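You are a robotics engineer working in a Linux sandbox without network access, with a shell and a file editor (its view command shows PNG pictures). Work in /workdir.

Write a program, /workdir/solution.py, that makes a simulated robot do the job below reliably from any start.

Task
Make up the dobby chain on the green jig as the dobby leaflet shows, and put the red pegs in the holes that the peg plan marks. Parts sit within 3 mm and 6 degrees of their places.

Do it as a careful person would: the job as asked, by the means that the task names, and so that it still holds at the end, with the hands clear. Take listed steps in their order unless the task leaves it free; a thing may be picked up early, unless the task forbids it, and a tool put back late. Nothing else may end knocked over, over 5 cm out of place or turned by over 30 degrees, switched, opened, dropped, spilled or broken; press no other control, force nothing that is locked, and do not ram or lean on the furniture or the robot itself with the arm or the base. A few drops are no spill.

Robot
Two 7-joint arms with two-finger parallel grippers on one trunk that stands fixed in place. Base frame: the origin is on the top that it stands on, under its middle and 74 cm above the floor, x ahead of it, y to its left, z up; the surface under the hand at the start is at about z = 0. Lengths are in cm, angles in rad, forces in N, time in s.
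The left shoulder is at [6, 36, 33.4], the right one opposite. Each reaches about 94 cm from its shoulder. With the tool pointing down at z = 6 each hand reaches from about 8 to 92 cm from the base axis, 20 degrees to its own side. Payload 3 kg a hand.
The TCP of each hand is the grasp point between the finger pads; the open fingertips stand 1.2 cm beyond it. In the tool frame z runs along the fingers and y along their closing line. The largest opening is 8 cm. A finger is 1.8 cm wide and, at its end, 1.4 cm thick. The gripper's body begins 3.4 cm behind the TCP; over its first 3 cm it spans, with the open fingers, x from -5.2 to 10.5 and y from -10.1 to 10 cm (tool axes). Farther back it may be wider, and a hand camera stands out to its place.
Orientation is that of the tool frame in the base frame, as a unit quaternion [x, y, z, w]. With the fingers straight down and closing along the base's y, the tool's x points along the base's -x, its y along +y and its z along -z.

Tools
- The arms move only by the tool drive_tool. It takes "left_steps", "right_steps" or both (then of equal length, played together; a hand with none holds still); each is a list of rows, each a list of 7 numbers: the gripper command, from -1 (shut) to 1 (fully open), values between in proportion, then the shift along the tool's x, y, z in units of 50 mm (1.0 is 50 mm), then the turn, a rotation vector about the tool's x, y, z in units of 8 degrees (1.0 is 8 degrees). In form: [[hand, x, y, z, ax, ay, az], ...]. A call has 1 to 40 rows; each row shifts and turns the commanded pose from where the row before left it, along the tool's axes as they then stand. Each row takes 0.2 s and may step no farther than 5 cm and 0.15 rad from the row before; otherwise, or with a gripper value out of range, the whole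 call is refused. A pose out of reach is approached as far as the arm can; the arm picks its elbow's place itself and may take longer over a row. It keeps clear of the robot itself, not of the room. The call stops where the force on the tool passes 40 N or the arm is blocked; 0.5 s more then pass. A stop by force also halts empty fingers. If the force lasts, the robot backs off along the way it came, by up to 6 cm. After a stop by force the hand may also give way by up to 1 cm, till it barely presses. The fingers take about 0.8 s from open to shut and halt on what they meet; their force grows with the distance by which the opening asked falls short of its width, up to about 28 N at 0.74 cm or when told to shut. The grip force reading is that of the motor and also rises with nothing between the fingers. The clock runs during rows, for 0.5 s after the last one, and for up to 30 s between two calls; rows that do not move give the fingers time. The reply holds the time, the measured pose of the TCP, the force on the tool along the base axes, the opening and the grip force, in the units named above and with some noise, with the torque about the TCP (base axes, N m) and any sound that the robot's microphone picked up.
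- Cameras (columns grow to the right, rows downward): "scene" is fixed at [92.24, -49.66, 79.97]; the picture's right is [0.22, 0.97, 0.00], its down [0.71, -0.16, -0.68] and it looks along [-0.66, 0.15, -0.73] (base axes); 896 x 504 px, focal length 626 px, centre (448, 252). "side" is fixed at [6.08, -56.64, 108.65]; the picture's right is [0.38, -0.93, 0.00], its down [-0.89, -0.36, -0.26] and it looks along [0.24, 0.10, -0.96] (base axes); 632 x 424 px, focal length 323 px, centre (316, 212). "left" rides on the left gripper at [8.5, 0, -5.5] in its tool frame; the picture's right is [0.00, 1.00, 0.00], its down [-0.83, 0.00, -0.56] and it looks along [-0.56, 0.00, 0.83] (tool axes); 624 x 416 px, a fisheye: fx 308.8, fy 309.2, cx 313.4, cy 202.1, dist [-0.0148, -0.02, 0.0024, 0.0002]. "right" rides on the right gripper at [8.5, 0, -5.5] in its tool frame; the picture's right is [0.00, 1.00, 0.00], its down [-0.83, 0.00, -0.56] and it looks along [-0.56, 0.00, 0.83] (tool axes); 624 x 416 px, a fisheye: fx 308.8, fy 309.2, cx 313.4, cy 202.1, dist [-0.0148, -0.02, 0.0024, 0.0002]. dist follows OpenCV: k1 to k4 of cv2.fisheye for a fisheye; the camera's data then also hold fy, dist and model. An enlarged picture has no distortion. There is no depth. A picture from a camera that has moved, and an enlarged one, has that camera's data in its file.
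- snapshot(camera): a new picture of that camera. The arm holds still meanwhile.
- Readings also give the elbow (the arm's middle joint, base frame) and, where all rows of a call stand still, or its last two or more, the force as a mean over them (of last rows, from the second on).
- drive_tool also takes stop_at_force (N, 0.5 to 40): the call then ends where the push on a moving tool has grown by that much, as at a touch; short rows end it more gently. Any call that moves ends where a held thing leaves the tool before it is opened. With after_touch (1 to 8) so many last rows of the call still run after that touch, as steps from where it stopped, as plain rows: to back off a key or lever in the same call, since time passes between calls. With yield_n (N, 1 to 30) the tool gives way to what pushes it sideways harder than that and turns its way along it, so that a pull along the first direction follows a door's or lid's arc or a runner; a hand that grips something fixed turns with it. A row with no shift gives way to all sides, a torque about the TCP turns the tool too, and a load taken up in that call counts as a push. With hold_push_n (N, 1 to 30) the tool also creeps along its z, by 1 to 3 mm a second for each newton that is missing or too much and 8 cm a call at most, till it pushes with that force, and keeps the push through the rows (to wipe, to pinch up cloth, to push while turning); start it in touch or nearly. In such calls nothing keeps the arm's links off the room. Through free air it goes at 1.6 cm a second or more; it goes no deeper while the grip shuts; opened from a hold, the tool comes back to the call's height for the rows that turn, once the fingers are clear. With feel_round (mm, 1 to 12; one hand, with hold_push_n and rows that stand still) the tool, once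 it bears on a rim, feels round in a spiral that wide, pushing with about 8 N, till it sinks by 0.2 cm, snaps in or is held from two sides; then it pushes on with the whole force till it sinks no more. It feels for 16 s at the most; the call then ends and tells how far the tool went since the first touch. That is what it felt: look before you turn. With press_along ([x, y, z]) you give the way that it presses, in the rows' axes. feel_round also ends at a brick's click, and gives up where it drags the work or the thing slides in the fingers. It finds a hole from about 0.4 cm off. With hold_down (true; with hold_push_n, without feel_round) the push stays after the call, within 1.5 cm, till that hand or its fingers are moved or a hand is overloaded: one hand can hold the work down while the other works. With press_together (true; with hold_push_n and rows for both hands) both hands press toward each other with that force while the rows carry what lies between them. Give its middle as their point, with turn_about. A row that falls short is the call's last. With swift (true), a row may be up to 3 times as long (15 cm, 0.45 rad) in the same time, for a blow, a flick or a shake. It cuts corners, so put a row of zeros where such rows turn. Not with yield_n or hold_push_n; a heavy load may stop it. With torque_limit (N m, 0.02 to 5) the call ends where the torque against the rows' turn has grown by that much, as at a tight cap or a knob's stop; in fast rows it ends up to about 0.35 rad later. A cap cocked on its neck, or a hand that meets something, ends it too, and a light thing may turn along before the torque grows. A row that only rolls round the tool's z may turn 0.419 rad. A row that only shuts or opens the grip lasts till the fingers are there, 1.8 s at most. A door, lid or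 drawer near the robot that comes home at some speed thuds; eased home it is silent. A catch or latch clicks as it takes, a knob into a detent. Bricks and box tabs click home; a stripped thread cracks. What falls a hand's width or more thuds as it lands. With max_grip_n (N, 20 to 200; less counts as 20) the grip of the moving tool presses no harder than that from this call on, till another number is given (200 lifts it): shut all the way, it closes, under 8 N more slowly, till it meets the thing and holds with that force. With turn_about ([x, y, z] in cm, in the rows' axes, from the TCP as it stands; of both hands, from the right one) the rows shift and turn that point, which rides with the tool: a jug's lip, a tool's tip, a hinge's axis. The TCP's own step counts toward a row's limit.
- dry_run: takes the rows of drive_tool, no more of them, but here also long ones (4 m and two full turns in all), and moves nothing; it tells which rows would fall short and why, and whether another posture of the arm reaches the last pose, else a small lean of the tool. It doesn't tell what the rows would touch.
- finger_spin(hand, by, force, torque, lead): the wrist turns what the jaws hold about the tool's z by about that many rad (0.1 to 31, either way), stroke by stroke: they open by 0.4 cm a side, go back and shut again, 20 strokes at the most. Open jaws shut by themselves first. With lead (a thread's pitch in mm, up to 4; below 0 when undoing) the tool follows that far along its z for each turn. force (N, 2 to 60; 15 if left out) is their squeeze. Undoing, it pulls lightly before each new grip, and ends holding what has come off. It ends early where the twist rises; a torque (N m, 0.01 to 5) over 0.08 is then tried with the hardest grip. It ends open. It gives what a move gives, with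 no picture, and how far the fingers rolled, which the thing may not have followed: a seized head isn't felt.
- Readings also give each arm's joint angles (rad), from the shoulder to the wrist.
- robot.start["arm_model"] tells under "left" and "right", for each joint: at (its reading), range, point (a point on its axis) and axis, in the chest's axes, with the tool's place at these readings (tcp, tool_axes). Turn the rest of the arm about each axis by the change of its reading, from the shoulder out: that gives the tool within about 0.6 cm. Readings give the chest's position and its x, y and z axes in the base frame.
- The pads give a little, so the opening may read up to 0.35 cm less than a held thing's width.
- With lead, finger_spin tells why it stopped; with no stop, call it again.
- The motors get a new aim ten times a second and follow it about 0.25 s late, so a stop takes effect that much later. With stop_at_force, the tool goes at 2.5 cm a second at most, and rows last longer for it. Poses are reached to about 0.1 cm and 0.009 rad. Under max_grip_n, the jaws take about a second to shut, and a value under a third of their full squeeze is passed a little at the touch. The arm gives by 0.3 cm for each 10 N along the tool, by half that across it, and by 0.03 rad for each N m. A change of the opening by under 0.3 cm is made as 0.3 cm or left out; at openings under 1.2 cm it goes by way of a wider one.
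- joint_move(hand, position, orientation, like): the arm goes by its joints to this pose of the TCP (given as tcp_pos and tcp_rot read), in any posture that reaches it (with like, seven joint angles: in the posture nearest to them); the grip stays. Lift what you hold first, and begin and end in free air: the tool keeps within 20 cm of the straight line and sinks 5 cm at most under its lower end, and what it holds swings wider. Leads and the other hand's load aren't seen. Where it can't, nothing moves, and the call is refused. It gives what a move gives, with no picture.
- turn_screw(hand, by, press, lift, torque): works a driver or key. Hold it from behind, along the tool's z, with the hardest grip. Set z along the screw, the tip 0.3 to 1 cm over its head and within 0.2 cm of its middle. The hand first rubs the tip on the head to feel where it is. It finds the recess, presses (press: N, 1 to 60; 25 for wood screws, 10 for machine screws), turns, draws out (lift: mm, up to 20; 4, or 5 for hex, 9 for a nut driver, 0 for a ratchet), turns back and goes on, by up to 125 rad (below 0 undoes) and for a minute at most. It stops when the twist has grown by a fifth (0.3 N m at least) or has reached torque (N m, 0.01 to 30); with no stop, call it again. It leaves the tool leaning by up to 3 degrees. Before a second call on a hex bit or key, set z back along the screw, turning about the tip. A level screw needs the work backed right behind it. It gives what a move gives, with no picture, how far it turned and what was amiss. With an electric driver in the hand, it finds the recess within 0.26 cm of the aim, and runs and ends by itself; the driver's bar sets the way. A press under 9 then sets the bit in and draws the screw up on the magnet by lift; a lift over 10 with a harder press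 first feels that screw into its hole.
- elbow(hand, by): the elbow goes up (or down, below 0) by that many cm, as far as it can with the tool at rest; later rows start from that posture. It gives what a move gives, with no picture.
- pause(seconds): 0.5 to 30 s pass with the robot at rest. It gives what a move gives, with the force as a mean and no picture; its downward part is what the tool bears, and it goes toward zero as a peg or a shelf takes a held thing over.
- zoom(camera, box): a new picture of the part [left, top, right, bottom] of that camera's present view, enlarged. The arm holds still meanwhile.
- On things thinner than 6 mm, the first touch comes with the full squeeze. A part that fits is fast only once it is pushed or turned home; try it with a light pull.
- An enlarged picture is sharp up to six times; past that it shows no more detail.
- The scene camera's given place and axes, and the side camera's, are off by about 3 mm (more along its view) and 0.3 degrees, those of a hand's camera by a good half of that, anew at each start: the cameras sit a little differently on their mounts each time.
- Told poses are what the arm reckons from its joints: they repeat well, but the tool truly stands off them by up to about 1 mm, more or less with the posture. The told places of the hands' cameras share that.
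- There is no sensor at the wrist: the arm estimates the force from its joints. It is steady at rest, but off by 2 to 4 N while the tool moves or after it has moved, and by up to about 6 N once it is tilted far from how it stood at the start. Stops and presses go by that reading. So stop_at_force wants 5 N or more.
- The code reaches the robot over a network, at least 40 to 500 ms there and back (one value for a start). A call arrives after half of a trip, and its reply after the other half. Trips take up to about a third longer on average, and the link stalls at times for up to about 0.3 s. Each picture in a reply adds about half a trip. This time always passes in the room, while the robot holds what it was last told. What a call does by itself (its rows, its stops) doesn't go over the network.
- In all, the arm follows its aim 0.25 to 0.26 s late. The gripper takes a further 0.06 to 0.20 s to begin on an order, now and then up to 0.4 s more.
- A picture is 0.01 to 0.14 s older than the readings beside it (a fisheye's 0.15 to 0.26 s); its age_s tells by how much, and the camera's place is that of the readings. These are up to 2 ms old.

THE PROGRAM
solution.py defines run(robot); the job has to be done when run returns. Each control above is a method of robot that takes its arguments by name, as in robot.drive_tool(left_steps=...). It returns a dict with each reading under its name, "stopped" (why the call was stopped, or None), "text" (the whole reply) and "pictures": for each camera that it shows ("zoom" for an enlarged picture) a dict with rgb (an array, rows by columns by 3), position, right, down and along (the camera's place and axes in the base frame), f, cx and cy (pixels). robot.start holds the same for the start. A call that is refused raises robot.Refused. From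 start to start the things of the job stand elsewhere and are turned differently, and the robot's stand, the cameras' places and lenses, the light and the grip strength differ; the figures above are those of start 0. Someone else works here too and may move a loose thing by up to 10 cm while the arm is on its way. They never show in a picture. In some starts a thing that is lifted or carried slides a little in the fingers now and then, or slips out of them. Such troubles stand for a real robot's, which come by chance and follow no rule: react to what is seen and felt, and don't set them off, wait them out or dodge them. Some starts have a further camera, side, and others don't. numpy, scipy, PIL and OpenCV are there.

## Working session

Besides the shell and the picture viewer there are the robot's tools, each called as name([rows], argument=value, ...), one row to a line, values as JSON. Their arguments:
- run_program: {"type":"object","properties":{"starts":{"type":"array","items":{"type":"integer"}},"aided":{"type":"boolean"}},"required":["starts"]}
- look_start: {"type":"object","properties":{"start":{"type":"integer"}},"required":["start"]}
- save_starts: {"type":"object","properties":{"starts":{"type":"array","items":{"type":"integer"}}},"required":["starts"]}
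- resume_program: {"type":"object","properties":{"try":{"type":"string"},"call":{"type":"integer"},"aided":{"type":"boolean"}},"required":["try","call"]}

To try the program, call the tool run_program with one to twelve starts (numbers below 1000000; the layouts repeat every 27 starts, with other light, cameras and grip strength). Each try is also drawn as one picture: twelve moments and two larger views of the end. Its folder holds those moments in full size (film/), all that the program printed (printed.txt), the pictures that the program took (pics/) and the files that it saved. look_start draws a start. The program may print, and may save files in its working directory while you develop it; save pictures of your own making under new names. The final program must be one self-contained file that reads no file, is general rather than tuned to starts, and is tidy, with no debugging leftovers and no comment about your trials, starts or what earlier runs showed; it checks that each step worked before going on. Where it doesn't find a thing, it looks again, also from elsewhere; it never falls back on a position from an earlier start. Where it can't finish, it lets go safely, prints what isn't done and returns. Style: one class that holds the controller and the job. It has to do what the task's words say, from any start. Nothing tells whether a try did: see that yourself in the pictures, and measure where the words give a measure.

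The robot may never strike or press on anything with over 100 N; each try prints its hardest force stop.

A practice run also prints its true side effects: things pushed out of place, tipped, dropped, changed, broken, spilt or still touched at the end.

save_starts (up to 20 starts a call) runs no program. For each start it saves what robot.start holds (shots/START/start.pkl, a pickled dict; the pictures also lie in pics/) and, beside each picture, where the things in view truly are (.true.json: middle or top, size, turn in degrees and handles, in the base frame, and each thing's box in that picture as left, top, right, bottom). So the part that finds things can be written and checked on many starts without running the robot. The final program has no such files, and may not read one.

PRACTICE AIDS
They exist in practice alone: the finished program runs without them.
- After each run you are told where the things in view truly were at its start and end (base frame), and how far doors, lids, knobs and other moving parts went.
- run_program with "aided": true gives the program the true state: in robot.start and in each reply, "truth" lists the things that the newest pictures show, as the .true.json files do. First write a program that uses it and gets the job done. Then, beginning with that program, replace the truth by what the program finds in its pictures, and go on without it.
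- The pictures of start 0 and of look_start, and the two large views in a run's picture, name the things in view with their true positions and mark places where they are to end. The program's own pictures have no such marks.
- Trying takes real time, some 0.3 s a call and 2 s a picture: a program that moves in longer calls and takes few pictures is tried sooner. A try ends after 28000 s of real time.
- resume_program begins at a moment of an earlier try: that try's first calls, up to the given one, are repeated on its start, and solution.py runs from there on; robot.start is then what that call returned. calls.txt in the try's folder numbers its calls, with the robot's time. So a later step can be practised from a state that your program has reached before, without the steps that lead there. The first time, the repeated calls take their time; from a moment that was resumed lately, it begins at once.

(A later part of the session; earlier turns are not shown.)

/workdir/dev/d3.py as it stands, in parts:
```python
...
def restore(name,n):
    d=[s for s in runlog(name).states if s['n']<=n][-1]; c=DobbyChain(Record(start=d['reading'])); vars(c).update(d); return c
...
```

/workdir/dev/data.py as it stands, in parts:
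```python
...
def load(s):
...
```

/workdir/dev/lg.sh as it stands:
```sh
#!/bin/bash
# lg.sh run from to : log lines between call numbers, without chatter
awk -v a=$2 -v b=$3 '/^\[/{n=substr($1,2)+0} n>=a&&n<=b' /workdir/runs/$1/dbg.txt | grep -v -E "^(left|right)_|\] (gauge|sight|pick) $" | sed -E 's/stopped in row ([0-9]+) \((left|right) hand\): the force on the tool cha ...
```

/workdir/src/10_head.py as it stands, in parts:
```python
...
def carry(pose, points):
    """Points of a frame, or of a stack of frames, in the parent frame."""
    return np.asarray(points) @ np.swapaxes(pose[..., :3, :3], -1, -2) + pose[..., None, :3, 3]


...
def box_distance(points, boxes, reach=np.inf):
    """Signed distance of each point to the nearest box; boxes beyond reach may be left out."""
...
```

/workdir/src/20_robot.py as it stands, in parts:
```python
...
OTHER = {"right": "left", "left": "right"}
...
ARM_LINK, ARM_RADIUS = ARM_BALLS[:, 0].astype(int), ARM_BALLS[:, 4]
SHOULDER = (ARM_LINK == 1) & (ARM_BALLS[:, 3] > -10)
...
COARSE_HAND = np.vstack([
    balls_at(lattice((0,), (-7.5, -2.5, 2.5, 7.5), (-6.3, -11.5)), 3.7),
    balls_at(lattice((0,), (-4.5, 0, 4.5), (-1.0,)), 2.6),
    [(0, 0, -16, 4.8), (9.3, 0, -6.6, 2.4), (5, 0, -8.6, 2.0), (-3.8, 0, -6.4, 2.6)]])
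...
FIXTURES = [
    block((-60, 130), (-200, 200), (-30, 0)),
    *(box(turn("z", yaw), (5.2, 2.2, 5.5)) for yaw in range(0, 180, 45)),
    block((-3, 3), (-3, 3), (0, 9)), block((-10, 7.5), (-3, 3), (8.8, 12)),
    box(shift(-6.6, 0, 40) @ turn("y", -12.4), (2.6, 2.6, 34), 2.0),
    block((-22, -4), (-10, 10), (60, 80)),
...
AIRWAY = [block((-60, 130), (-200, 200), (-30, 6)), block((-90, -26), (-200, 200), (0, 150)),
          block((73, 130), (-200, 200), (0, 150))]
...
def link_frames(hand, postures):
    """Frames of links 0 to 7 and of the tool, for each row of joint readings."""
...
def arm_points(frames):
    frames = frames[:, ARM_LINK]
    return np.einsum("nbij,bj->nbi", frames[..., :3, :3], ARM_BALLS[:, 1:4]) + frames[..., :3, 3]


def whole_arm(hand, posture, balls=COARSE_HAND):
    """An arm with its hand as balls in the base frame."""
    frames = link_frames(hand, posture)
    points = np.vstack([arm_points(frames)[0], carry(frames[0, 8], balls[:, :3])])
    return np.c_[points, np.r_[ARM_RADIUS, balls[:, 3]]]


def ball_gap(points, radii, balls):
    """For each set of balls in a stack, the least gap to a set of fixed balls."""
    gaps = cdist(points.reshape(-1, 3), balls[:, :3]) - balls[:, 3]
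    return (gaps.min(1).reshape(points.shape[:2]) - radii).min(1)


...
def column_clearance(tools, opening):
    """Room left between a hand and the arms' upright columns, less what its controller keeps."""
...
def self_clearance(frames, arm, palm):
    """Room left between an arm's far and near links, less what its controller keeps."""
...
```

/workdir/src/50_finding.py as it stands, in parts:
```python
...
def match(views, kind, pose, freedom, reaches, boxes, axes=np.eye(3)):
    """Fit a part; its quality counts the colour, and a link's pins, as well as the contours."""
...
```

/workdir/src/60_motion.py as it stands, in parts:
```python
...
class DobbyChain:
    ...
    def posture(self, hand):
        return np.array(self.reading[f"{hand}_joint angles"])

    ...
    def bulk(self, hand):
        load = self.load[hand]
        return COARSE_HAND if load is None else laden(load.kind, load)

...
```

```bash
cd /workdir; ls runs/023_start18 runs/023_start18/film; cat dev/p2.py; cat dev/data.py | head -60
```

```text
runs/023_start18:
calls.txt
dbg.txt
film
film.png
pics
printed.txt
solution.py
views.pkl

runs/023_start18/film:
00_0s.png
01_33s.png
02_108s.png
03_157s.png
04_256s.png
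05_397s.png
06_610s.png
07_837s.png
08_1033s.png
09_1209s.png
10_1499s.png
11_1689s.png
exec(open('/workdir/dev/data.py').read())
exec(''.join(open(f).read() for f in sorted(glob.glob('/workdir/src/[6-8]*.py'))))
def state(s):
    d=pickle.load(open(f'/workdir/dev/state{s}.pkl','rb')); c=DobbyChain(Record(start=d['reading'])); vars(c).update(d); return c
def desc(k,g): return f"{g.width}/{np.degrees(np.arccos(-g.pose[2,2])):.0f}"
if __name__=='__main__':
  for s in [int(a) for a in sys.argv[1:]]:
    c=state(s); txt=f'{s}:'; t0=time.time()
    for _ in range(3):
        t=time.time(); r=c.stranded()
        if not r: break
        part,st=r; step=c.way_on(st.hand,part.kind,st.grasp,'rest')
        txt+=f"\n  EARLY {part.kind} {part.pose[:3,3]} {st.hand} {desc(0,st.grasp)} gap{st.gap:.2f} col{column_clearance(st.tool,st.grasp.width+1.3):.2f} -> {step.pose[:3,3]} up{step.pose[2,2]:.1f} t{time.time()-t:.0f}"; part.pose=step.pose
    for kind in KINDS:
        while c.open_places(kind):
            t=time.time()
            try: part,st=c.next_pick(kind)
            except RuntimeError as e:
                txt+=f"\n  FAIL {e} {[(p.pose[:3,3],p.pose[2,:3]) for p in c.parts if p.kind==kind and not p.place]} t{time.time()-t:.0f}"
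                for p in c.parts:
                    if p.kind==kind and not p.place: p.place=c.open_places(kind)[0]; p.pose=p.place.pose
                break
            hand,g=st.hand,st.grasp; chain=f"{hand[0]}{desc(kind,g)}"; c.active=hand
            while True:
                step=next(filter(None,(c.way_on(hand,kind,g,n) for n in WAYS)))
                if hasattr(step,'place'): break
                if hasattr(step,'pose'): chain+=f'>rest{step.pose[:3,3]}'; step.place=None; break
                hand,g=OTHER[hand],step.grasp; g.penalty=0; chain+=f">{hand[0]}{desc(kind,g)}"
            if st.price>5.5 or time.time()-t>8 or '>' in chain: txt+=f"\n  {kind} {part.pose[:3,3]} up{part.pose[2,2]:.1f} {chain} tilt{np.degrees(np.arccos(-st.tool[2,2])):.0f} gap{st.gap:.2f}/{step.gap:.2f} price{st.price:.1f} strain{st.strain:.1f} t{time.time()-t:.0f}"
            part.place=step.place; part.pose=(step.place or step).pose
    print(txt,'\n  total',round(time.time()-t0),flush=True)
import sys,pickle,time,glob,os
exec(''.join(open(f).read() for f in sorted(glob.glob('/workdir/src/[1-5]*.py'))))
np.set_printoptions(precision=2,suppress=True,linewidth=170)
def load(s):
    f=sorted(glob.glob(f'/workdir/runs/01[3-5]_start{s}/log.pkl'))[-1]
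    L=pickle.load(open(f,'rb')); V=[]; truth={}
    for l in L:
        p=dict(l['pic']); p['rgb']=cv2.imdecode(p['rgb'],1); v=make_view(p); v.tag=l['tag']; v.hand=l['hand']; r=l['reading']; v.reading=r
        v.tool=shift(*r[v.hand+'_tcp_pos']); v.tool[:3,:3]=Rotation.from_quat(r[v.hand+'_tcp_rot']).as_matrix()
        V.append(v)
        for t in r.get('truth',[]): truth[(t['name'],tuple(t['centre']))]=t
    return V,list(truth.values())
STARTS=sorted({int(f.split('start')[1].split('/')[0]) for f in glob.glob('/workdir/runs/01[3-5]_start*/log.pkl')})
def save(name,ims,cols,sc=1):
    h=max(x.shape[0] for x in ims); w=max(x.shape[1] for x in ims); rows=-(-len(ims)//cols)
    M=np.zeros((rows*h,cols*w,3),np.uint8)
    for i,x in enumerate(ims):
        if x.ndim==2: x=np.dstack([x]*3)
        M[i//cols*h:i//cols*h+x.shape[0],i%cols*w:i%cols*w+x.shape[1]]=x
    if sc!=1: M=cv2.resize(M,None,fx=sc,fy=sc,interpolation=cv2.INTER_AREA if sc<1 else cv2.INTER_CUBIC)
    cv2.imwrite(name,M[...,::-1])
```

View /workdir/runs/023_start18/film.png

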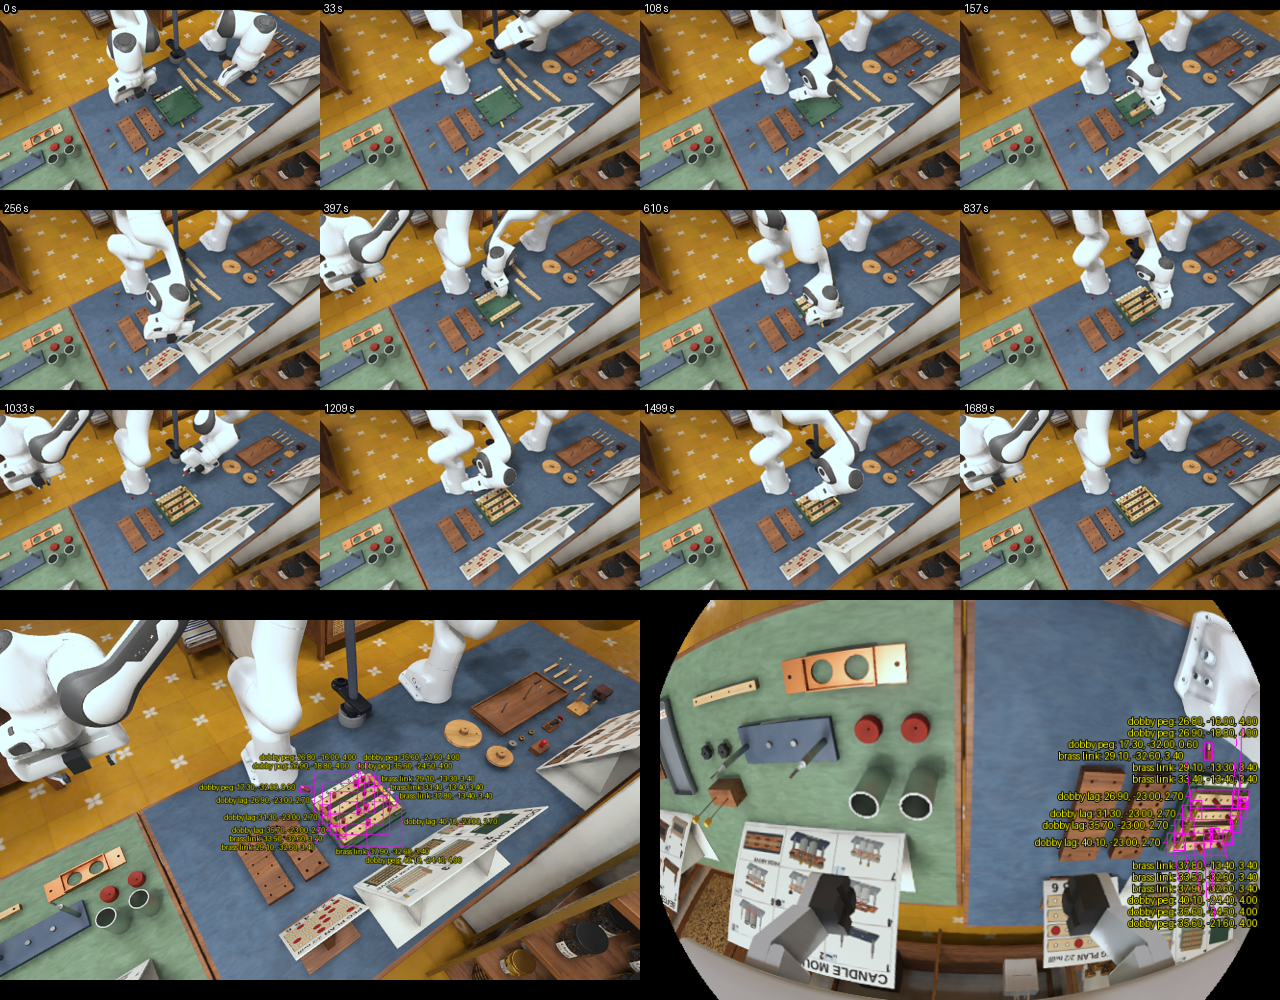

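```bash
cd /workdir; grep -n -E 'link \[1[0-9]\.[0-9]* +-2[0-9]|link \[ *1[0-9]\.[0-9]* +-2[0-9]' runs/023_start23/dbg.txt | cut -c1-120 | head -12; grep -E '\] (next_pick done|stranded done|rest done|!! [a-z]+ )' runs/023_start23/dbg.txt | grep -v 'no route' | cut -c1-170 | head -40
```

```text
75:      link [ 15.26 -25.65   1.1 ] z[0. 0. 1.] yaw71.5 
321:      link [ 15.26 -25.64   1.1 ] z[0. 0. 1.] yaw71.2 
436:      link [ 15.25 -25.62   1.1 ] z[0. 0. 1.] yaw71.2 
678:[585] inspect link [ 12.37 -26.51   0.59] z[0.05 1.   0.  ] yaw177.4
703:      link [ 12.47 -25.92   1.1 ] z[-0. -0. -1.] yaw-3.6 
766:[682] inspect link [ 12.49 -26.54   0.59] z[-0.04  1.    0.  ] yaw-177.8
824:      link [ 12.51 -25.85   1.1 ] z[-0. -0. -1.] yaw-3.5 
991:[891] inspect link [ 12.41 -26.72   0.59] z[0.04 1.   0.  ] yaw177.7
1023:      link [ 12.47 -25.93   1.1 ] z[-0. -0. -1.] yaw-3.6 
1070:[985] inspect link [ 12.46 -26.58   0.59] z[-0.04  1.    0.  ] yaw-177.8
1108:      link [ 12.52 -25.86   1.1 ] z[-0. -0. -1.] yaw-3.6 
1162:[1090] inspect link [ 12.42 -26.78   0.59] z[0.06 1.   0.  ] yaw176.3
[109] stranded done 5.3s None
[109] next_pick done 0.5s [38.7  20.43  0.9 ] z[0. 0. 1.] yaw5.6 right w2.6 pitch15 gap0.82 tool [38.62 20.43  2.39] z[ 0.26  0.03 -0.97] yaw-174.4
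[137] next_pick done 0.6s [33.31 26.34  0.9 ] z[0. 0. 1.] yaw2.4 right w2.6 pitch0 gap1.00 tool [33.31 26.34  2.2 ] z[ 0.  0. -1.] yaw-177.6
[166] next_pick done 0.5s [37.67 32.41  0.9 ] z[0. 0. 1.] yaw175.7 right w2.6 pitch0 gap1.00 tool [37.67 32.41  2.2 ] z[ 0.  0. -1.] yaw175.7
[172] !! pick the right hand was stopped on its way
[249] stranded done 5.5s None
[249] next_pick done 1.1s [46.51 30.74  0.9 ] z[0. 0. 1.] yaw176.2 right w2.6 pitch15 gap1.00 tool [46.44 30.75  2.39] z[ 0.26 -0.02 -0.97] yaw176.2
[260] !! gauge a lag slipped out of the right hand
[260] !! pick a lag slipped out of the right hand
[278] !! survey the right arm did not get where it was sent
[379] stranded done 6.4s None
[379] next_pick done 1.0s [32.74 40.22  0.9 ] z[0. 0. 1.] yaw5.0 left w2.6 pitch15 gap1.00 tool [32.81 40.23  2.39] z[-0.26 -0.02 -0.97] yaw-175.0
[410] next_pick done 1.0s [46.47 30.9   0.9 ] z[0. 0. 1.] yaw175.6 left w2.6 pitch15 gap1.00 tool [46.4  30.91  2.39] z[ 0.26 -0.02 -0.97] yaw175.6
[437] next_pick done 1.3s [47.72 -7.98  1.1 ] z[0. 0. 1.] yaw69.9 left w4.0 pitch0 gap1.00 tool [47.72 -7.98  2.68] z[ 0.  0. -1.] yaw159.9
[465] next_pick done 1.2s [15.08  0.68  1.1 ] z[0. 0. 1.] yaw107.8 left w4.0 pitch0 gap1.00 tool [15.08  0.68  2.68] z[ 0.  0. -1.] yaw17.8
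[492] next_pick done 0.5s [ 15.25 -25.62   1.1 ] z[0. 0. 1.] yaw71.2 left w1.15 pitch15 gap1.00 tool [ 15.62 -24.55   2.87] z[-0.08 -0.24 -0.97] yaw71.2
[503] !! gauge a link slipped out of the left hand
[503] !! pick a link slipped out of the left hand
[610] stranded done 5.9s None
[610] next_pick done 0.7s [ 32.97 -44.22   1.1 ] z[0. 0. 1.] yaw85.0 right w1.15 pitch15 gap1.00 tool [ 32.97 -44.3    2.87] z[ 0.02  0.26 -0.97] yaw85.0
[622] !! insert the right arm was stopped on its way
[752] stranded done 5.0s None
[752] next_pick done 0.2s [ 14.55 -10.54   1.1 ] z[0. 0. 1.] yaw-1.7 left w1.15 pitch0 gap1.00 tool [ 14.55 -10.54   2.68] z[ 0.  0. -1.] yaw178.3
[784] next_pick done 1.2s [ 47.   -30.31   1.1 ] z[ 0. -0. -1.] yaw22.3 right w1.15 pitch180 gap0.85 tool [ 47.97 -29.92   1.35] z[ 0. -0. -1.] yaw-157.7
[926] stranded done 3.2s None
[1030] stranded done 6.7s None
[1138] stranded done 4.2s None
[1138] next_pick done 0.2s [ 37.46 -43.37   1.1 ] z[ 0. -0. -1.] yaw89.0 right w4.0 pitch160 gap0.85 tool [ 37.56 -43.37   1.59] z[-0.34  0.01 -0.94] yaw179.0
[1265] stranded done 1.9s None
[1346] stranded done 1.9s None
[1429] stranded done 1.9s None
[1508] stranded done 2.0s None
[1521] !! survey the right arm did not get where it was sent
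[1604] stranded done 2.0s None
[1685] stranded done 2.0s None
```

```bash
cd /workdir; grep -E '\] (next_pick done|stranded done|rest done|!! [a-z]+ )' runs/023_start13/dbg.txt | grep -v 'no route' | cut -c1-170 | head -24; grep -E '^      link' runs/023_start13/dbg.txt | grep -v SEATED | cut -c1-100 | head -24; ls dev; grep -l dry_run runs/*/solution.py
```

```text
[91] stranded done 2.5s None
[91] next_pick done 1.2s [28.12 36.4   0.9 ] z[0. 0. 1.] yaw168.6 left w2.6 pitch30 gap1.00 tool [28.26 36.37  2.49] z[-0.49  0.1  -0.87] yaw168.6
[119] next_pick done 0.6s [31.2  46.01  0.9 ] z[0. 0. 1.] yaw4.5 left w2.6 pitch15 gap1.00 tool [31.27 46.02  2.39] z[-0.26 -0.02 -0.97] yaw-175.5
[146] next_pick done 1.2s [20.6  25.04  0.9 ] z[0. 0. 1.] yaw16.7 right w2.6 pitch15 gap1.00 tool [20.68 25.06  2.39] z[-0.25 -0.07 -0.97] yaw-163.3
[177] next_pick done 0.8s [46.62 10.02  0.9 ] z[0. 0. 1.] yaw78.0 right w2.6 pitch0 gap0.68 tool [46.51 10.04  2.19] z[ 0.12 -0.03 -0.99] yaw-102.0
[205] next_pick done 1.2s [ 14.93 -26.08   1.1 ] z[0. 0. 1.] yaw131.1 left w4.0 pitch44 gap1.00 tool [ 15.38 -25.53   3.21] z[-0.44 -0.54 -0.71] yaw-138.9
[218] !! pick the left hand closed on 0.0 cm instead of a link
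[287] stranded done 2.5s None
[287] next_pick done 1.5s [ 11.38 -19.48   1.1 ] z[0. 0. 1.] yaw23.6 left w1.15 pitch15 gap1.00 tool [ 11.45 -19.45   2.87] z[-0.24 -0.1  -0.97] yaw23.6
[316] next_pick done 1.4s [  9.16 -14.01   1.1 ] z[0. 0. 1.] yaw-1.0 left w1.15 pitch0 gap0.79 tool [  9.16 -14.01   2.68] z[ 0.  0. -1.] yaw-1.0
[329] !! gauge a link slipped out of the left hand
[329] !! pick a link slipped out of the left hand
[416] stranded done 2.0s None
[416] next_pick done 0.9s [48.97 -6.62  1.1 ] z[0. 0. 1.] yaw51.2 right w1.15 pitch0 gap1.00 tool [48.97 -6.62  2.68] z[ 0.  0. -1.] yaw-128.8
[448] next_pick done 0.8s [ 35.99 -21.13   1.1 ] z[0. 0. 1.] yaw18.8 right w4.0 pitch15 gap0.62 tool [ 36.06 -21.02   3.11] z[-0.03 -0.28 -0.96] yaw-71.2
[474] next_pick done 1.1s [ 46.79 -21.2    1.1 ] z[ 0.  0. -1.] yaw162.4 right w1.15 pitch180 gap0.63 tool [ 47.79 -21.52   1.35] z[ 0.  0. -1.] yaw162.4
[486] !! gauge a link slipped out of the right hand
[486] !! pick a link slipped out of the right hand
[585] stranded done 2.6s None
[585] next_pick done 1.2s [ 48.08 -21.62   1.1 ] z[ 0.  0. -1.] yaw160.9 left w1.15 pitch165 gap0.85 tool [ 47.02 -21.25   1.54] z[ 0.24 -0.08 -0.97] yaw160.9
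[630] next_pick done 0.2s [  8.35 -14.53   1.1 ] z[ 0.  0. -1.] yaw91.4 left w4.0 pitch160 gap0.85 tool [  8.45 -14.53   1.59] z[-0.34 -0.01 -0.94] yaw-178.6
[745] stranded done 1.0s None
[792] stranded done 0.6s None
[843] stranded done 0.6s None
      link [  9.18 -14.02   1.1 ] z[0. 0. 1.] yaw-1.1 
      link [ 11.38 -19.48   1.1 ] z[0. 0. 1.] yaw23.7 
      link [ 14.93 -26.08   1.1 ] z[0. 0. 1.] yaw131.1 
      link [ 35.84 -21.2    1.1 ] z[0. 0. 1.] yaw19.6 
      link [48.83 -6.62  1.1 ] z[0. 0. 1.] yaw50.9 
      link [ 46.82 -21.14   1.1 ] z[ 0.  0. -1.] yaw162.3 
      link [  9.16 -14.01   1.1 ] z[0. 0. 1.] yaw-1.0 
      link [ 11.38 -19.48   1.1 ] z[0. 0. 1.] yaw23.6 
      link [48.95 -6.61  1.1 ] z[0. 0. 1.] yaw51.6 
      link [ 35.83 -21.15   1.1 ] z[0. 0. 1.] yaw19.4 
      link [ 46.83 -21.15   1.1 ] z[ 0.  0. -1.] yaw162.3 
      link [ 13.42 -27.57   1.1 ] z[ 0.  0. -1.] yaw111.3 
      link [48.97 -6.62  1.1 ] z[0. 0. 1.] yaw51.2 
      link [ 35.99 -21.13   1.1 ] z[0. 0. 1.] yaw18.8 
      link [ 46.79 -21.2    1.1 ] z[ 0.  0. -1.] yaw162.4 
      link [ 13.32 -27.55   1.1 ] z[ 0.  0. -1.] yaw111.1 
      link [  8.32 -14.53   1.1 ] z[ 0.  0. -1.] yaw91.3 
      link [  8.35 -14.53   1.1 ] z[ 0.  0. -1.] yaw91.4 
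      link [ 48.08 -21.62   1.1 ] z[ 0.  0. -1.] yaw160.9 
      link [ 13.34 -27.58   1.1 ] z[ 0.  0. -1.] yaw111.2 
      link [ 13.28 -27.59   1.1 ] z[0. 0. 1.] yaw111.1 
      link [ 13.35 -27.63   1.1 ] z[0. 0. 1.] yaw111.9 
      link [ 13.43 -27.54   1.1 ] z[ 0.  0. -1.] yaw111.3 
      link [ 13.41 -27.53   1.1 ] z[ 0.  0. -1.] yaw111.4 
base.py
build.sh
cam.py
d3.py
data.py
data2.py
dbg.py
dry.pkl
dry2.pkl
exp_dry.py
exp_finger.py
exp_jm.py
exp_jm2.py
exp_survey.py
fixed.pkl
g1.py
g2.py
g3.py
g4.py
h1.py
h2.py
h3.py
i1.py
i2.py
i3.py
j1.py
j2.py
j3.py
k1.py
k2.py
k3.py
kin.py
lg.sh
lst.py
m.py
mock.py
o1.py
o10.py
o2.py
o3.py
o4.py
o5.py
o6.py
o7.py
o8.py
o9.py
p1.py
p2.py
p3.py
p4.py
p5.py
p6.py
pin.pkl
pin.py
pin2.py
q1.py
q10.py
q11.py
q12.py
q2.py
q3.py
q4.py
q5.py
q6.py
q7.py
q8.py
q9.py
s1.py
sh.py
sph.py
sph2.py
state0.pkl
state1.pkl
state11.pkl
state13.pkl
state15.pkl
state16.pkl
state17.pkl
state21.pkl
state22.pkl
state4.pkl
state6.pkl
state9.pkl
sub.py
t1.py
v.png
v2.png
runs/006_start11/solution.py
runs/007_start11/solution.py
runs/010_start11/solution.py
runs/016_start21/solution.py
runs/017_start0/solution.py
runs/017_start21/solution.py
runs/017_start22/solution.py
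runs/018_start0/solution.py
```

```bash
cd /workdir; dev/lg.sh 023_start13 205 222 200; dev/lg.sh 023_start23 492 505 200; cat dev/sh.py
```

```text
[205] fit lag q0.81 n168 moved [0.08 0.11 0.06] [ 0. 0. -0.04] | err [-0.01 0.06 0.06] tyaw -90.0 ttilt 0
[205] insert done 0.2s True
[205] next_pick link
[205] next_pick done 1.2s [ 14.93 -26.08 1.1 ] z[0. 0. 1.] yaw131.1 left w4.0 pitch44 gap1.00 tool [ 15.38 -25.53 3.21] z[-0.44 -0.54 -0.71] yaw-138.9
[206] joint right 0 [ 54.54 -21.23 25.96] w 7.96 F [ 1. 1. -0.1] t 414.5 
[207] joint right 0 [ 49.23 -56.23 39.18] w 7.96 F [3. 2.1 0.3] t 417.0 
[208] joint right 0 [ 9.09 -79.2 36.97] w 7.96 F [ 1.3 0.5 -0.4] t 419.8 
[209] joint left 0 [53.21 55.08 40.51] w 8.0 F [-0.5 1.6 1.2] t 422.8 
[210] joint left 0 [57.22 8.57 24.7 ] w 8.0 F [-1.8 1.3 1.7] t 424.9 
[211] joint left 0 [ 17.71 -21.32 11.79] w 8.0 F [-1.8 1.9 0.1] t 427.0 
[213] fit link q0.50 n96 moved [0.02 0.08 0. ] [0. 0. 0.6] | err [-0.05 0.1 0. ] tyaw -139.0 ttilt 0
[214] drive left 1 [ 17.72 -21.32 11.78] w 5.3 F [-1.7 1.9 0. ] t 431.1 
[215] drive left 3 [ 15.38 -25.43 6.98] w 5.3 F [-2.1 1.9 1.7] t 432.8 
[216] drive left 10 {'stop_at_force': 8} [ 15.37 -25.49 3.2 ] w 5.3 F [-1.5 1.7 0.7] t 435.8 
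[217] drive left 1 [ 15.38 -25.49 3.23] w 0.0 F [-1.8 2.1 0.5] t 437.8 
[218] drive left 1 [ 15.38 -25.48 3.22] w 4.6 F [-1.7 2. 0.7] t 439.6 
[218] !! pick the left hand closed on 0.0 cm instead of a link
[219] drive left 3 [ 15.4 -25.43 7.02] w 4.6 F [-2. 0.5 0.7] t 441.3 
[220] drive left 5 [ 17.72 -21.4 11.73] w 4.6 F [-2.5 0.4 1. ] t 443.3 
[220] survey 
[221] joint left 0 [38.37 7.35 24.63] w 4.6 F [ 0.7 1.6 -1. ] t 446.7 
[222] drive left 1 [38.37 7.31 24.63] w 8.0 F [ 0.4 1.7 -1. ] t 448.8 
[492] fit link q0.49 n121 moved [-0.06 -0.07 -0.27] [0. 0. 0.14] | err [ 0.01 -0.17 -0.21] tyaw -90.0 ttilt 0
[492] insert done 0.4s True
[492] next_pick link
[492] next_pick done 0.5s [ 15.25 -25.62 1.1 ] z[0. 0. 1.] yaw71.2 left w1.15 pitch15 gap1.00 tool [ 15.62 -24.55 2.87] z[-0.08 -0.24 -0.97] yaw71.2
[493] joint left 0 [ 18.35 -20.48 11.52] w 8.0 F [-0.5 0.9 -0.9] t 893.0 
[495] fit link q0.41 n80 moved [0.01 0.07 0. ] [ 0. 0. -0.15] | err [-0.04 -0.05 0. ] tyaw 161.0 ttilt 0
[496] drive left 1 [ 18.37 -20.48 11.52] w 2.48 F [-1.1 -0.3 -0.6] t 896.0 
[497] drive left 3 [ 15.56 -24.53 6.72] w 2.48 F [ 1.1 1. -0.7] t 897.3 
[498] drive left 10 {'stop_at_force': 8} [ 15.68 -24.41 2.88] w 2.48 F [1.4 0.7 0.4] t 899.9 
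[499] drive left 1 [ 15.69 -24.41 2.89] w 1.1 F [1.5 0.8 0.3] t 901.2 
[500] drive left 3 [ 15.64 -24.51 6.69] w 0.0 F [ 1. -0.6 -0.8] t 902.6 stopped in row 3 (left hand): the held thing left the tool; the commanded pose is now the measured one
[501] drive left 5 [ 18.39 -20.46 11.61] w 0.0 F [ 1.5 -0.5 -0.3] t 904.3 
[503] !! gauge a link slipped out of the left hand
[503] !! pick a link slipped out of the left hand
[504] drive left 1 [ 18.39 -20.48 11.6 ] w 1.2 F [ 1.4 -0.7 -0.6] t 906.8 
[504] survey 
[505] joint left 0 [39.87 4.42 24.68] w 1.2 F [-1.3 -0.3 -0.1] t 909.2 
# sh.py run n n n ... : pictures with the logged fits drawn (cyan result)
exec(open('/workdir/dev/d3.py').read())
ims=[]; name=None; sc=0.7; cols=3
for a in sys.argv[1:]:
    if '_' in a: name=a; continue
    if a[0]=='s': sc=float(a[1:]); continue
    if a[0]=='c': cols=int(a[1:]); continue
    n=int(a); v=view(name,n); im=v.rgb.copy()
    for f in runlog(name).fits:
        if n in f.views: draw(v,f.result,model_of(f.name),im,boxes=f.boxes)
    cv2.putText(im,f'{name} {n}',(3,14),0,0.55,(255,255,0),1); ims.append(im)
save('/workdir/dev/v.png',ims,min(cols,len(ims)),sc)
```

```bash
cd /workdir; cat dev/exp_dry.py | head -60; ls -lt dev | head -40 | awk '{print $6,$7,$8,$9}' | tr '\n' ';'; grep -l dry2 dev/*.py; python3 -c "
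import pickle
for f in ('dry','dry2'):
    d=pickle.load(open(f'dev/{f}.pkl','rb')); print(f,type(d),len(d)); print(str(d[0] if isinstance(d,list) else d)[:700])
"
```

```text
import re, pickle, time
def run(robot):
    s=DobbyChain(robot); out=[]; rng=np.random.default_rng(5)
    T=s.tool('left')
    if T[0,3]>30: s.line('left',shift(-4,0,42-T[2,3])@T,4)
    s.tall=[card_zone(-200,200)]
    h='left'; n=0
    while n<45:
        b=rng.uniform(0,50)
        tilt=rng.uniform(28,58); lean=b+rng.uniform(-25,25)
        R=turn('z',lean)@turn('y',tilt)@turn('z',rng.choice([0,180,rng.uniform(0,360)])+rng.normal(0,12))@DOWN
        u=turn('z',b)[:3,0]; z=rng.uniform(1.3,5)
        if (carry(shift(0,0,z)@R,PALM_BALLS[:,:3])[:,2]-PALM_BALLS[:,3]).min()<0: continue
        P=shift(*(np.array([6,-36,17])+27*u))@R; A=shift(*(np.array([6,-36,z])+25*u))@R; G=shift(*(np.array([6,-36,z])+7*u))@R
        q=s.free_postures(h,P,COARSE_HAND)
        if not len(q): continue
        q=q[0]
        if awkwardness(q)[0]>3: continue
        try: s.travel(h,q)
        except RuntimeError as e: print(e); continue
        n+=1
        for w in (8.0,2.2):
            s.set_fingers(h,w)
            poses=np.concatenate([between(s.tool(h),A,5),between(A,G,37)[1:]])
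            steps=inverse(poses[:-1])@poses[1:]
            rows=np.c_[np.full(40,w/4-1),steps[:,:3,3]/5,Rotation.from_matrix(steps[:,:3,:3]).as_rotvec(degrees=True)/8].tolist()
            t=robot.dry_run(**{h+'_steps':rows})['text']
            out.append(dict(h=h,w=w,poses=poses,q=s.posture(h),other=s.posture(OTHER[h]),text=t))
    pickle.dump(out,open('dry.pkl','wb')); print(len(out))
   ;Dec 27 10:15 g4.py;Dec 27 10:14 g3.py;Dec 27 10:14 v.png;Dec 27 10:14 g2.py;Dec 27 10:13 g1.py;Dec 27 10:13 dbg.py;Dec 27 10:11 s1.py;Dec 27 10:04 i3.py;Dec 27 10:02 pin2.py;Dec 27 10:01 j3.py;Dec 27 09:53 exp_jm2.py;Dec 27 09:50 pin.pkl;Dec 27 09:50 pin.py;Dec 27 09:49 i2.py;Dec 27 09:49 i1.py;Dec 27 09:47 j2.py;Dec 27 09:45 exp_jm.py;Dec 27 09:44 j1.py;Dec 27 08:44 p3.py;Dec 27 08:37 p2.py;Dec 27 08:36 p6.py;Dec 27 08:33 q12.py;Dec 27 08:33 dry2.pkl;Dec 27 08:33 q11.py;Dec 27 08:30 exp_dry.py;Dec 27 08:30 q10.py;Dec 27 08:29 q9.py;Dec 27 08:29 q8.py;Dec 27 08:28 dry.pkl;Dec 27 08:28 q7.py;Dec 27 07:58 state11.pkl;Dec 27 07:58 state17.pkl;Dec 27 07:58 state6.pkl;Dec 27 07:58 state16.pkl;Dec 27 07:57 state4.pkl;Dec 27 07:57 state15.pkl;Dec 27 07:57 state0.pkl;Dec 27 07:57 state13.pkl;Dec 27 07:57 state9.pkl;dev/q11.py
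dev/q12.py
dry <class 'list'> 660
namespace(h='right', why="the arm would meet the robot's body", k=13, short=0.4, p=array([[  0.48106229,   0.78104835,  -0.39817402,  22.57559838],
       [  0.83773927,  -0.5434125 ,  -0.05381232, -23.26973926],
       [ -0.25840276,  -0.30767893,  -0.91573014,   3.13317795],
       [  0.        ,   0.        ,   0.        ,   1.        ]]), q=array([ 1.81119891, -1.16747349, -1.94868834,  2.89416671, -1.3947361 ,
        1.19165242, -2.78405023]), other=array([-1.525, -0.398,  0.023,  2.398,  0.014,  1.101, -1.513]), text="right hand would fall short: row 13, 14, 15, 16, 17, 18, 19, 20, 21, 22, 23, 24, 25, 26, 27, 28, 29, 30, 31, 32, 33, 34, 35, 36, 37, 38, 39, 40 (row 13: the arm would me
dry2 <class 'list'> 90
namespace(w=8.0, why="the arm would meet the robot's body", p=array([[ -0.86540294,  -0.24449701,  -0.43737738,  22.88681089],
       [ -0.15792449,   0.96147553,  -0.22499924, -35.33245369],
       [  0.47553929,  -0.1256424 ,  -0.87067581,   2.90930594],
       [  0.        ,   0.        ,   0.        ,   1.        ]]))
```

```bash
cd /workdir; cat dev/s1.py; python3 dev/s1.py '02*' | cut -c1-170; python3 dev/s1.py '019*' | cut -c1-170
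```

```text
import sys,glob,re,os,numpy as np
np.set_printoptions(precision=2,suppress=True)
for r in sorted(p for pat in sys.argv[1:] for p in glob.glob('/workdir/runs/'+pat)):
    txt=open(r+'/dbg.txt').read().split('\n'); out=[]; cur=None; n=0
    for l in txt:
        m=re.match(r'\[(\d+)\] (next_pick|stranded) done \S+ \[(.*?)\] z\[(.*?)\] yaw(\S+) (\w+) w(\S+) pitch(\d+) gap\S+ tool \[(.*?)\]',l)
        if m: cur=dict(n=m[1],w=m[7],p=m[8],g=[],t=None); n+=1
        if cur is None: continue
        m=re.match(r'\[(\d+)\] gauge done \S+ tool in part \[(.*?)\] z\[(.*?)\]',l)
        if m:
            p,z=np.array(m[2].split(),float),np.array(m[3].split(),float)
            a=np.degrees(np.arccos(np.clip(-z[2],-1,1))); tip=p+0.6*z
            if cur['g']:
                d=np.linalg.norm(tip-cur['g'][0]); da=np.degrees(np.arccos(np.clip(z@cur['g'][1]/np.linalg.norm(z)/np.linalg.norm(cur['g'][1]),-1,1)))
                if (d>0.25 or da>7) and da<70: out.append(f"{m[1]}:w{cur['w']} s{d:.1f}/{da:.0f}")
            cur['g']=(tip,z)
        if 'left the tool' in l or 'slipped out' in l:
            if not cur.get('d'): out.append(f"{l[1:l.index(']')]}:w{cur['w']}p{cur['p']} DROP(+{int(l[1:l.index(']')])-int(cur['n'])})"); cur['d']=1
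    print(os.path.basename(r)[4:],n,' | '.join(out))
start0 34 97:w0.7p110 DROP(+19) | 225:w1.15p30 DROP(+13) | 460:w4.0p105 DROP(+18) | 563:w4.0 s0.6/23 | 567:w4.0 s0.6/24 | 569:w4.0p105 DROP(+25) | 669:w4.0 s0.7/3 | 672:w
start1 23 396:w4.0p180 DROP(+9) | 502:w1.15p15 DROP(+13) | 737:w0.85p90 DROP(+14) | 912:w4.0 s0.2/7
start10 20 348:w1.15 s0.2/9 | 749:w1.2 s0.3/11
start12 12 341:w4.0p0 DROP(+13) | 462:w1.15p15 DROP(+9)
start14 0 
start2 20 324:w1.15 s0.6/15
start3 9 
start4 31 541:w4.0 s0.6/49 | 1038:w1.2p0 DROP(+9)
start5 21 477:w1.15 s0.4/0 | 622:w4.0 s0.3/1 | 642:w4.0 s0.1/9 | 719:w1.2 s0.3/2
start7 20 430:w4.0 s0.5/17
start8 25 660:w1.2p20 DROP(+13) | 928:w1.2 s0.3/3
start9 41 163:w2.6 s0.3/0 | 369:w1.15p15 DROP(+8) | 953:w1.15p15 DROP(+20) | 1128:w1.15p15 DROP(+12) | 1956:w1.2 s0.5/2Traceback (most recent call last):
  File "/workdir/dev/s1.py", line 4, in <module>
    txt=open(r+'/dbg.txt').read().split('\n'); out=[]; cur=None; n=0
        ~~~~^^^^^^^^^^^^^^
FileNotFoundError: [Errno 2] No such file or directory: '/workdir/runs/020_start14/dbg.txt'
```

```bash
cd /workdir; for r in runs/023_* runs/019_*; do grep -H 'left the tool' $r/dbg.txt | sed -E 's/runs.//; s/.dbg.txt//; s/ +/ /g; s/F \[[^]]*\]//; s/: the held.*//' | cut -c1-130; done; python3 dev/s1.py '023*' | cut -c1-200
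```

```text
023_start13:[327] drive left 4 [ 9.12 -14.06 11.44] w 0.0  t 692.8 stopped in row 4 (left hand)
023_start13:[483] drive right 3 [ 47.79 -21.49 5.11] w 0.0  t 1027.2 stopped in row 3 (right hand)
023_start17:[110] drive right 5 {'stop_at_force': 10} [27.03 -2.87 5.16] w 0.0  t 239.3 stopped in row 5 (right hand)
023_start18:[119] drive right 3 [16.09 6.13 6.15] w 0.0  t 191.0 stopped in row 3 (right hand)
023_start21:[168] drive left 4 [40.02 30.66 11.74] w 0.0  t 257.6 stopped in row 4 (left hand)
023_start21:[609] joint right 0 [ 44.68 -15.63 11.98] w 0.0  t 1017.3 stopped (right hand)
023_start21:[1343] drive left 3 [46.54 0.96 5.33] w 0.0  t 2199.5 stopped in row 3 (left hand)
023_start23:[257] drive right 3 [46.56 30.86 6.23] w 0.0  t 457.2 stopped in row 3 (right hand)
023_start23:[500] drive left 3 [ 15.64 -24.51 6.69] w 0.0  t 902.6 stopped in row 3 (left hand)
023_start23:[622] joint right 0 [ 34.11 -42.8 12. ] w 0.0  t 1140.6 stopped (right hand)
019_start0:[97] drive left 16 {'stop_at_force': 6} [35.14 2.94 2.7 ] w 0.0  t 184.3 stopped in row 12 (left hand)
019_start0:[225] drive right 3 [ 18.03 -51.97 6.63] w 0.0  t 391.0 stopped in row 3 (right hand)
019_start0:[569] joint left 0 [36.31 -7.29 23.59] w 0.0  t 1028.5 stopped (left hand)
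019_start0:[1302] joint right 0 [34.32 0.91 16.3 ] w 0.0  t 2356.1 stopped (right hand)
019_start1:[396] drive right 3 [51.09 -4.75 6.58] w 0.92  t 604.0 stopped in row 3 (right hand)
019_start1:[502] drive right 3 [54.1 -6.71 5.78] w 0.0  t 798.9 stopped in row 3 (right hand)
019_start1:[737] joint right 0 [25.67 26.39 10.5 ] w 0.0  t 1221.9 stopped (right hand)
019_start12:[341] joint right 0 [48.65 -3.67 18.6 ] w 0.0  t 497.7 stopped (right hand)
019_start12:[462] drive left 3 [ 32.59 -42.08 6.75] w 0.0  t 694.5 stopped in row 3 (left hand)
019_start4:[1038] drive right 4 [ 46.35 -62.66 10.98] w 0.0  t 1629.1 stopped in row 4 (right hand)
019_start8:[660] joint left 0 [31.62 9.08 13.57] w 0.0  t 1070.6 stopped (left hand)
019_start9:[369] drive right 3 [ 46.03 -40.36 6.82] w 0.0  t 639.6 stopped in row 3 (right hand)
019_start9:[953] joint right 0 [ 3.63 -79.71 18.38] w 0.0  t 1792.0 stopped (right hand)
019_start9:[1128] joint right 0 [39.83 -8.68 18.58] w 0.0  t 2153.9 stopped (right hand)
start11 21 
start13 12 165:w2.6 s0.3/0 | 327:w1.15p0 DROP(+11) | 483:w1.15p180 DROP(+9)
start14 21 
start15 22 
start16 20 
start17 24 110:w2.6p0 DROP(+19) | 902:w1.15 s0.4/1
start18 20 119:w2.6p15 DROP(+8)
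start19 21 
start20 20 
start21 29 168:w2.6p15 DROP(+9) | 609:w1.15p0 DROP(+12) | 738:w0.85 s0.2/42 | 1343:w1.2p70 DROP(+13)
start23 13 257:w2.6p15 DROP(+8) | 425:w2.6 s0.3/0 | 500:w1.15p15 DROP(+8) | 622:w1.15p15 DROP(+12)
start6 22 
```

```bash
cd /workdir; cat > dev/r1.py <<'EOF'
# replay logged route failures
exec(open('/workdir/dev/d3.py').read())
import re
def cases():
    out=[]
    for name in ('023_start13','023_start17','023_start18','023_start23','023_start21'):
        seen=set()
        for l in open(f'/workdir/runs/{name}/dbg.txt'):
            m=re.match(r'\[(\d+)\] !! no route (\w+) (\S+) \[(.*?)\] \[(.*?)\] \[(.*?)\]',l)
            if m and m[1] not in seen:
                seen.add(m[1]); out.append((name,int(m[1]),m[2],np.array(m[5].split(),float)))
    return out
def parts_of(c,hand,q):
    balls=c.bulk(hand); other=whole_arm(OTHER[hand],c.posture(OTHER[hand]),c.bulk(OTHER[hand]))
    frames=link_frames(hand,q); arm=arm_points(frames)
    points=np.concatenate([arm[:,ARM_LINK>1],carry(frames[:,8],balls[:,:3])],1); radii=np.r_[ARM_RADIUS[ARM_LINK>1],balls[:,3]]
    palm=carry(frames[:,8],COARSE_HAND[:,:3])
    f=lambda B:((box_distance(points,B,12)-radii).min(1)-1.5)[0]
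    return f"fix{f(FIXTURES):.1f} air{f(AIRWAY):.1f} tall{f(c.tall):.1f} oth{ball_gap(points,radii,other)[0]-2.3:.1f} sh{ball_gap(palm,COARSE_HAND[:,3],other[np.flatnonzero(SHOULDER)])[0]-4.3:.1f} col{column_clearance(frames[:,8],8.0)[0]:.1f} self{self_clearance(frames,arm,palm)[0]:.1f} tcp{frames[0,8,:3,3].round()}"
if __name__=='__main__':
  for name,n,hand,goal in cases():
    c=restore(name,n)
    print(name[4:],n,hand,c.posture(hand),parts_of(c,hand,c.posture(hand)),'\n      ->',goal,parts_of(c,hand,goal))
EOF
python3 dev/r1.py | cut -c1-190
```

```text
start13 858 left [0.79 0.05 0.32 2.25 0.55 1.19 0.81] fix10.5 air992.8 tall992.8 oth9.2 sh13.8 col11.2 self6.3 tcp[ 19. -10.  25.] 
      -> [-0.5  -1.26  1.1   2.73  0.94  2.05 -0.15] fix0.7 air3.0 tall992.8 oth21.7 sh34.3 col7.4 self1.6 tcp[19. 15. 25.]
start17 44 right [-0.15 -0.71 -0.13  2.91 -0.21  1.53 -0.15] fix992.8 air992.8 tall6.4 oth45.3 sh62.3 col3.2 self1.5 tcp[ 22. -44.  25.] 
      -> [-0.56 -1.24  1.07  2.76  0.85  2.02 -0.25] fix1.5 air4.5 tall6.6 oth23.6 sh38.1 col6.4 self0.7 tcp[ 20. -19.  25.]
start17 50 right [-0.55 -1.21  1.07  2.77  0.84  2.   -0.24] fix1.2 air4.6 tall6.4 oth23.9 sh38.2 col6.4 self0.6 tcp[ 20. -19.  25.] 
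      -> [-0.23 -0.06  1.27  2.32  0.59  1.24  0.72] fix10.0 air992.8 tall6.4 oth13.0 sh17.3 col14.9 self6.2 tcp[21.  6. 25.]
start17 588 right [ 0.   -0.69 -0.27  2.88 -0.26  1.54 -0.07] fix992.8 air992.8 tall23.7 oth45.9 sh62.2 col3.7 self1.2 tcp[ 23. -43.  25.] 
      -> [-0.59 -1.22  1.09  2.74  0.86  2.   -0.25] fix1.2 air992.8 tall992.8 oth23.5 sh38.3 col7.3 self1.4 tcp[ 21. -18.  25.]
start17 595 right [-0.57 -1.19  1.08  2.75  0.85  1.98 -0.23] fix0.6 air992.8 tall992.8 oth23.8 sh38.3 col7.3 self1.3 tcp[ 21. -18.  25.] 
      -> [-0.5   0.09  1.55  2.31  0.46  1.18  0.81] fix13.7 air992.8 tall992.8 oth13.1 sh17.6 col15.1 self6.3 tcp[21.  6. 25.]
start17 720 right [-0.45 -0.73 -0.09  2.92 -0.04  1.54  0.04] fix992.8 air992.8 tall23.6 oth41.0 sh66.1 col1.8 self0.9 tcp[ 20. -45.  25.] 
      -> [-0.51 -1.26  1.07  2.77  0.89  2.04 -0.2 ] fix1.4 air3.3 tall992.8 oth23.1 sh36.6 col6.0 self0.7 tcp[ 19. -17.  25.]
start17 724 right [-0.46 -1.19  1.04  2.78  0.86  1.98 -0.15] fix0.9 air3.0 tall992.8 oth23.8 sh36.7 col5.9 self0.9 tcp[ 19. -18.  25.] 
      -> [-0.44 -0.09  1.51  2.31  0.64  1.25  0.72] fix8.9 air992.8 tall992.8 oth11.5 sh15.6 col13.1 self6.2 tcp[19.  7. 25.]
start17 772 right [ 0.03 -0.69 -0.31  2.88 -0.29  1.54 -0.06] fix992.8 air992.8 tall23.4 oth45.8 sh62.9 col4.0 self1.0 tcp[ 23. -44.  25.] 
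      -> [-0.58 -1.19  1.07  2.75  0.84  1.98 -0.25] fix0.6 air992.8 tall992.8 oth24.0 sh38.8 col7.1 self0.9 tcp[ 21. -19.  25.]
start17 777 right [-0.58 -1.19  1.07  2.75  0.83  1.97 -0.25] fix0.5 air992.8 tall992.8 oth24.1 sh38.9 col7.1 self0.9 tcp[ 21. -19.  25.] 
      -> [-0.25 -0.04  1.27  2.31  0.57  1.24  0.72] fix10.5 air992.8 tall992.8 oth13.6 sh18.2 col15.7 self6.2 tcp[22.  6. 25.]
start17 1202 right [-0.01 -0.71 -0.25  2.9  -0.25  1.54 -0.06] fix992.8 air992.8 tall24.2 oth45.8 sh61.7 col3.2 self0.8 tcp[ 23. -43.  25.] 
      -> [-0.58 -1.25  1.1   2.74  0.87  2.03 -0.25] fix0.7 air4.9 tall992.8 oth23.0 sh37.6 col7.0 self1.4 tcp[ 21. -18.  25.]
start17 1207 right [-0.56 -1.22  1.09  2.75  0.86  2.   -0.23] fix1.4 air4.9 tall992.8 oth23.3 sh37.7 col7.1 self1.4 tcp[ 21. -18.  25.] 
      -> [-0.48  0.08  1.54  2.31  0.47  1.18  0.81] fix13.3 air992.8 tall992.8 oth12.7 sh17.1 col14.6 self6.3 tcp[21.  7. 25.]
start18 950 right [-0.62 -0.73  0.07  2.93  0.02  1.54 -0.07] fix4.8 air992.8 tall992.8 oth37.2 sh66.4 col1.7 self1.0 tcp[ 20. -45.  25.] 
      -> [-0.58 -1.26  1.1   2.74  0.88  2.04 -0.25] fix0.6 air4.7 tall992.8 oth22.9 sh37.5 col7.0 self1.5 tcp[ 20. -18.  25.]
start18 956 right [-0.56 -1.22  1.08  2.75  0.87  2.01 -0.23] fix1.5 air4.8 tall992.8 oth23.4 sh37.7 col6.9 self1.3 tcp[ 21. -18.  25.] 
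      -> [0.74 0.04 0.23 2.25 0.5  1.25 0.72] fix11.4 air992.8 tall992.8 oth15.2 sh20.6 col17.9 self6.2 tcp[25.  6. 25.]
start23 274 right [-0.02 -0.72 -0.22  2.91 -0.22  1.54 -0.06] fix992.8 air992.8 tall22.2 oth45.8 sh61.1 col2.9 self0.9 tcp[ 23. -42.  25.] 
      -> [-0.55 -1.19  1.09  2.73  0.87  1.99 -0.2 ] fix0.8 air4.8 tall992.8 oth23.0 sh37.0 col7.5 self2.1 tcp[ 21. -17.  25.]
start23 278 right [-0.56 -1.2   1.09  2.73  0.87  1.99 -0.2 ] fix1.0 air4.8 tall992.8 oth23.0 sh37.0 col7.5 self2.1 tcp[ 21. -17.  25.] 
      -> [-0.2   0.08  1.27  2.28  0.48  1.19  0.81] fix12.8 air992.8 tall992.8 oth11.6 sh16.4 col13.8 self6.3 tcp[21.  8. 25.]
start23 1042 right [-0.47 -0.76 -0.01  2.94  0.02  1.55  0.04] fix992.8 air992.8 tall12.4 oth39.6 sh64.6 col1.3 self0.5 tcp[ 21. -43.  25.] 
      -> [-0.5  -1.22  1.09  2.74  0.91  2.02 -0.15] fix1.4 air3.3 tall992.8 oth22.3 sh35.3 col7.0 self1.5 tcp[ 19. -16.  25.]
start23 1048 right [-0.49 -1.2   1.08  2.74  0.91  2.   -0.15] fix1.3 air3.2 tall992.8 oth22.4 sh35.2 col7.1 self1.7 tcp[ 19. -16.  25.] 
      -> [0.36 0.05 0.74 2.26 0.53 1.19 0.81] fix11.3 air992.8 tall992.8 oth9.9 sh14.5 col12.0 self6.3 tcp[20.  9. 25.]
start23 1520 right [-0.46 -0.74 -0.03  2.93  0.    1.55  0.05] fix992.8 air992.8 tall12.1 oth40.1 sh65.2 col1.7 self1.0 tcp[ 21. -43.  25.] 
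      -> [-0.49 -1.2   1.07  2.75  0.89  2.   -0.15] fix1.1 air3.4 tall992.8 oth22.8 sh35.8 col6.8 self1.4 tcp[ 19. -17.  25.]
start23 1521 right [-0.23 -1.13  0.73  2.85  1.2   0.16  1.42] fix3.4 air0.3 tall31.2 oth30.3 sh52.2 col23.4 self7.0 tcp[ 43. -25.  50.] 
      -> [-0.49 -1.2   1.07  2.75  0.89  2.   -0.15] fix1.1 air3.4 tall992.8 oth22.9 sh35.8 col6.8 self1.4 tcp[ 19. -17.  25.]
```

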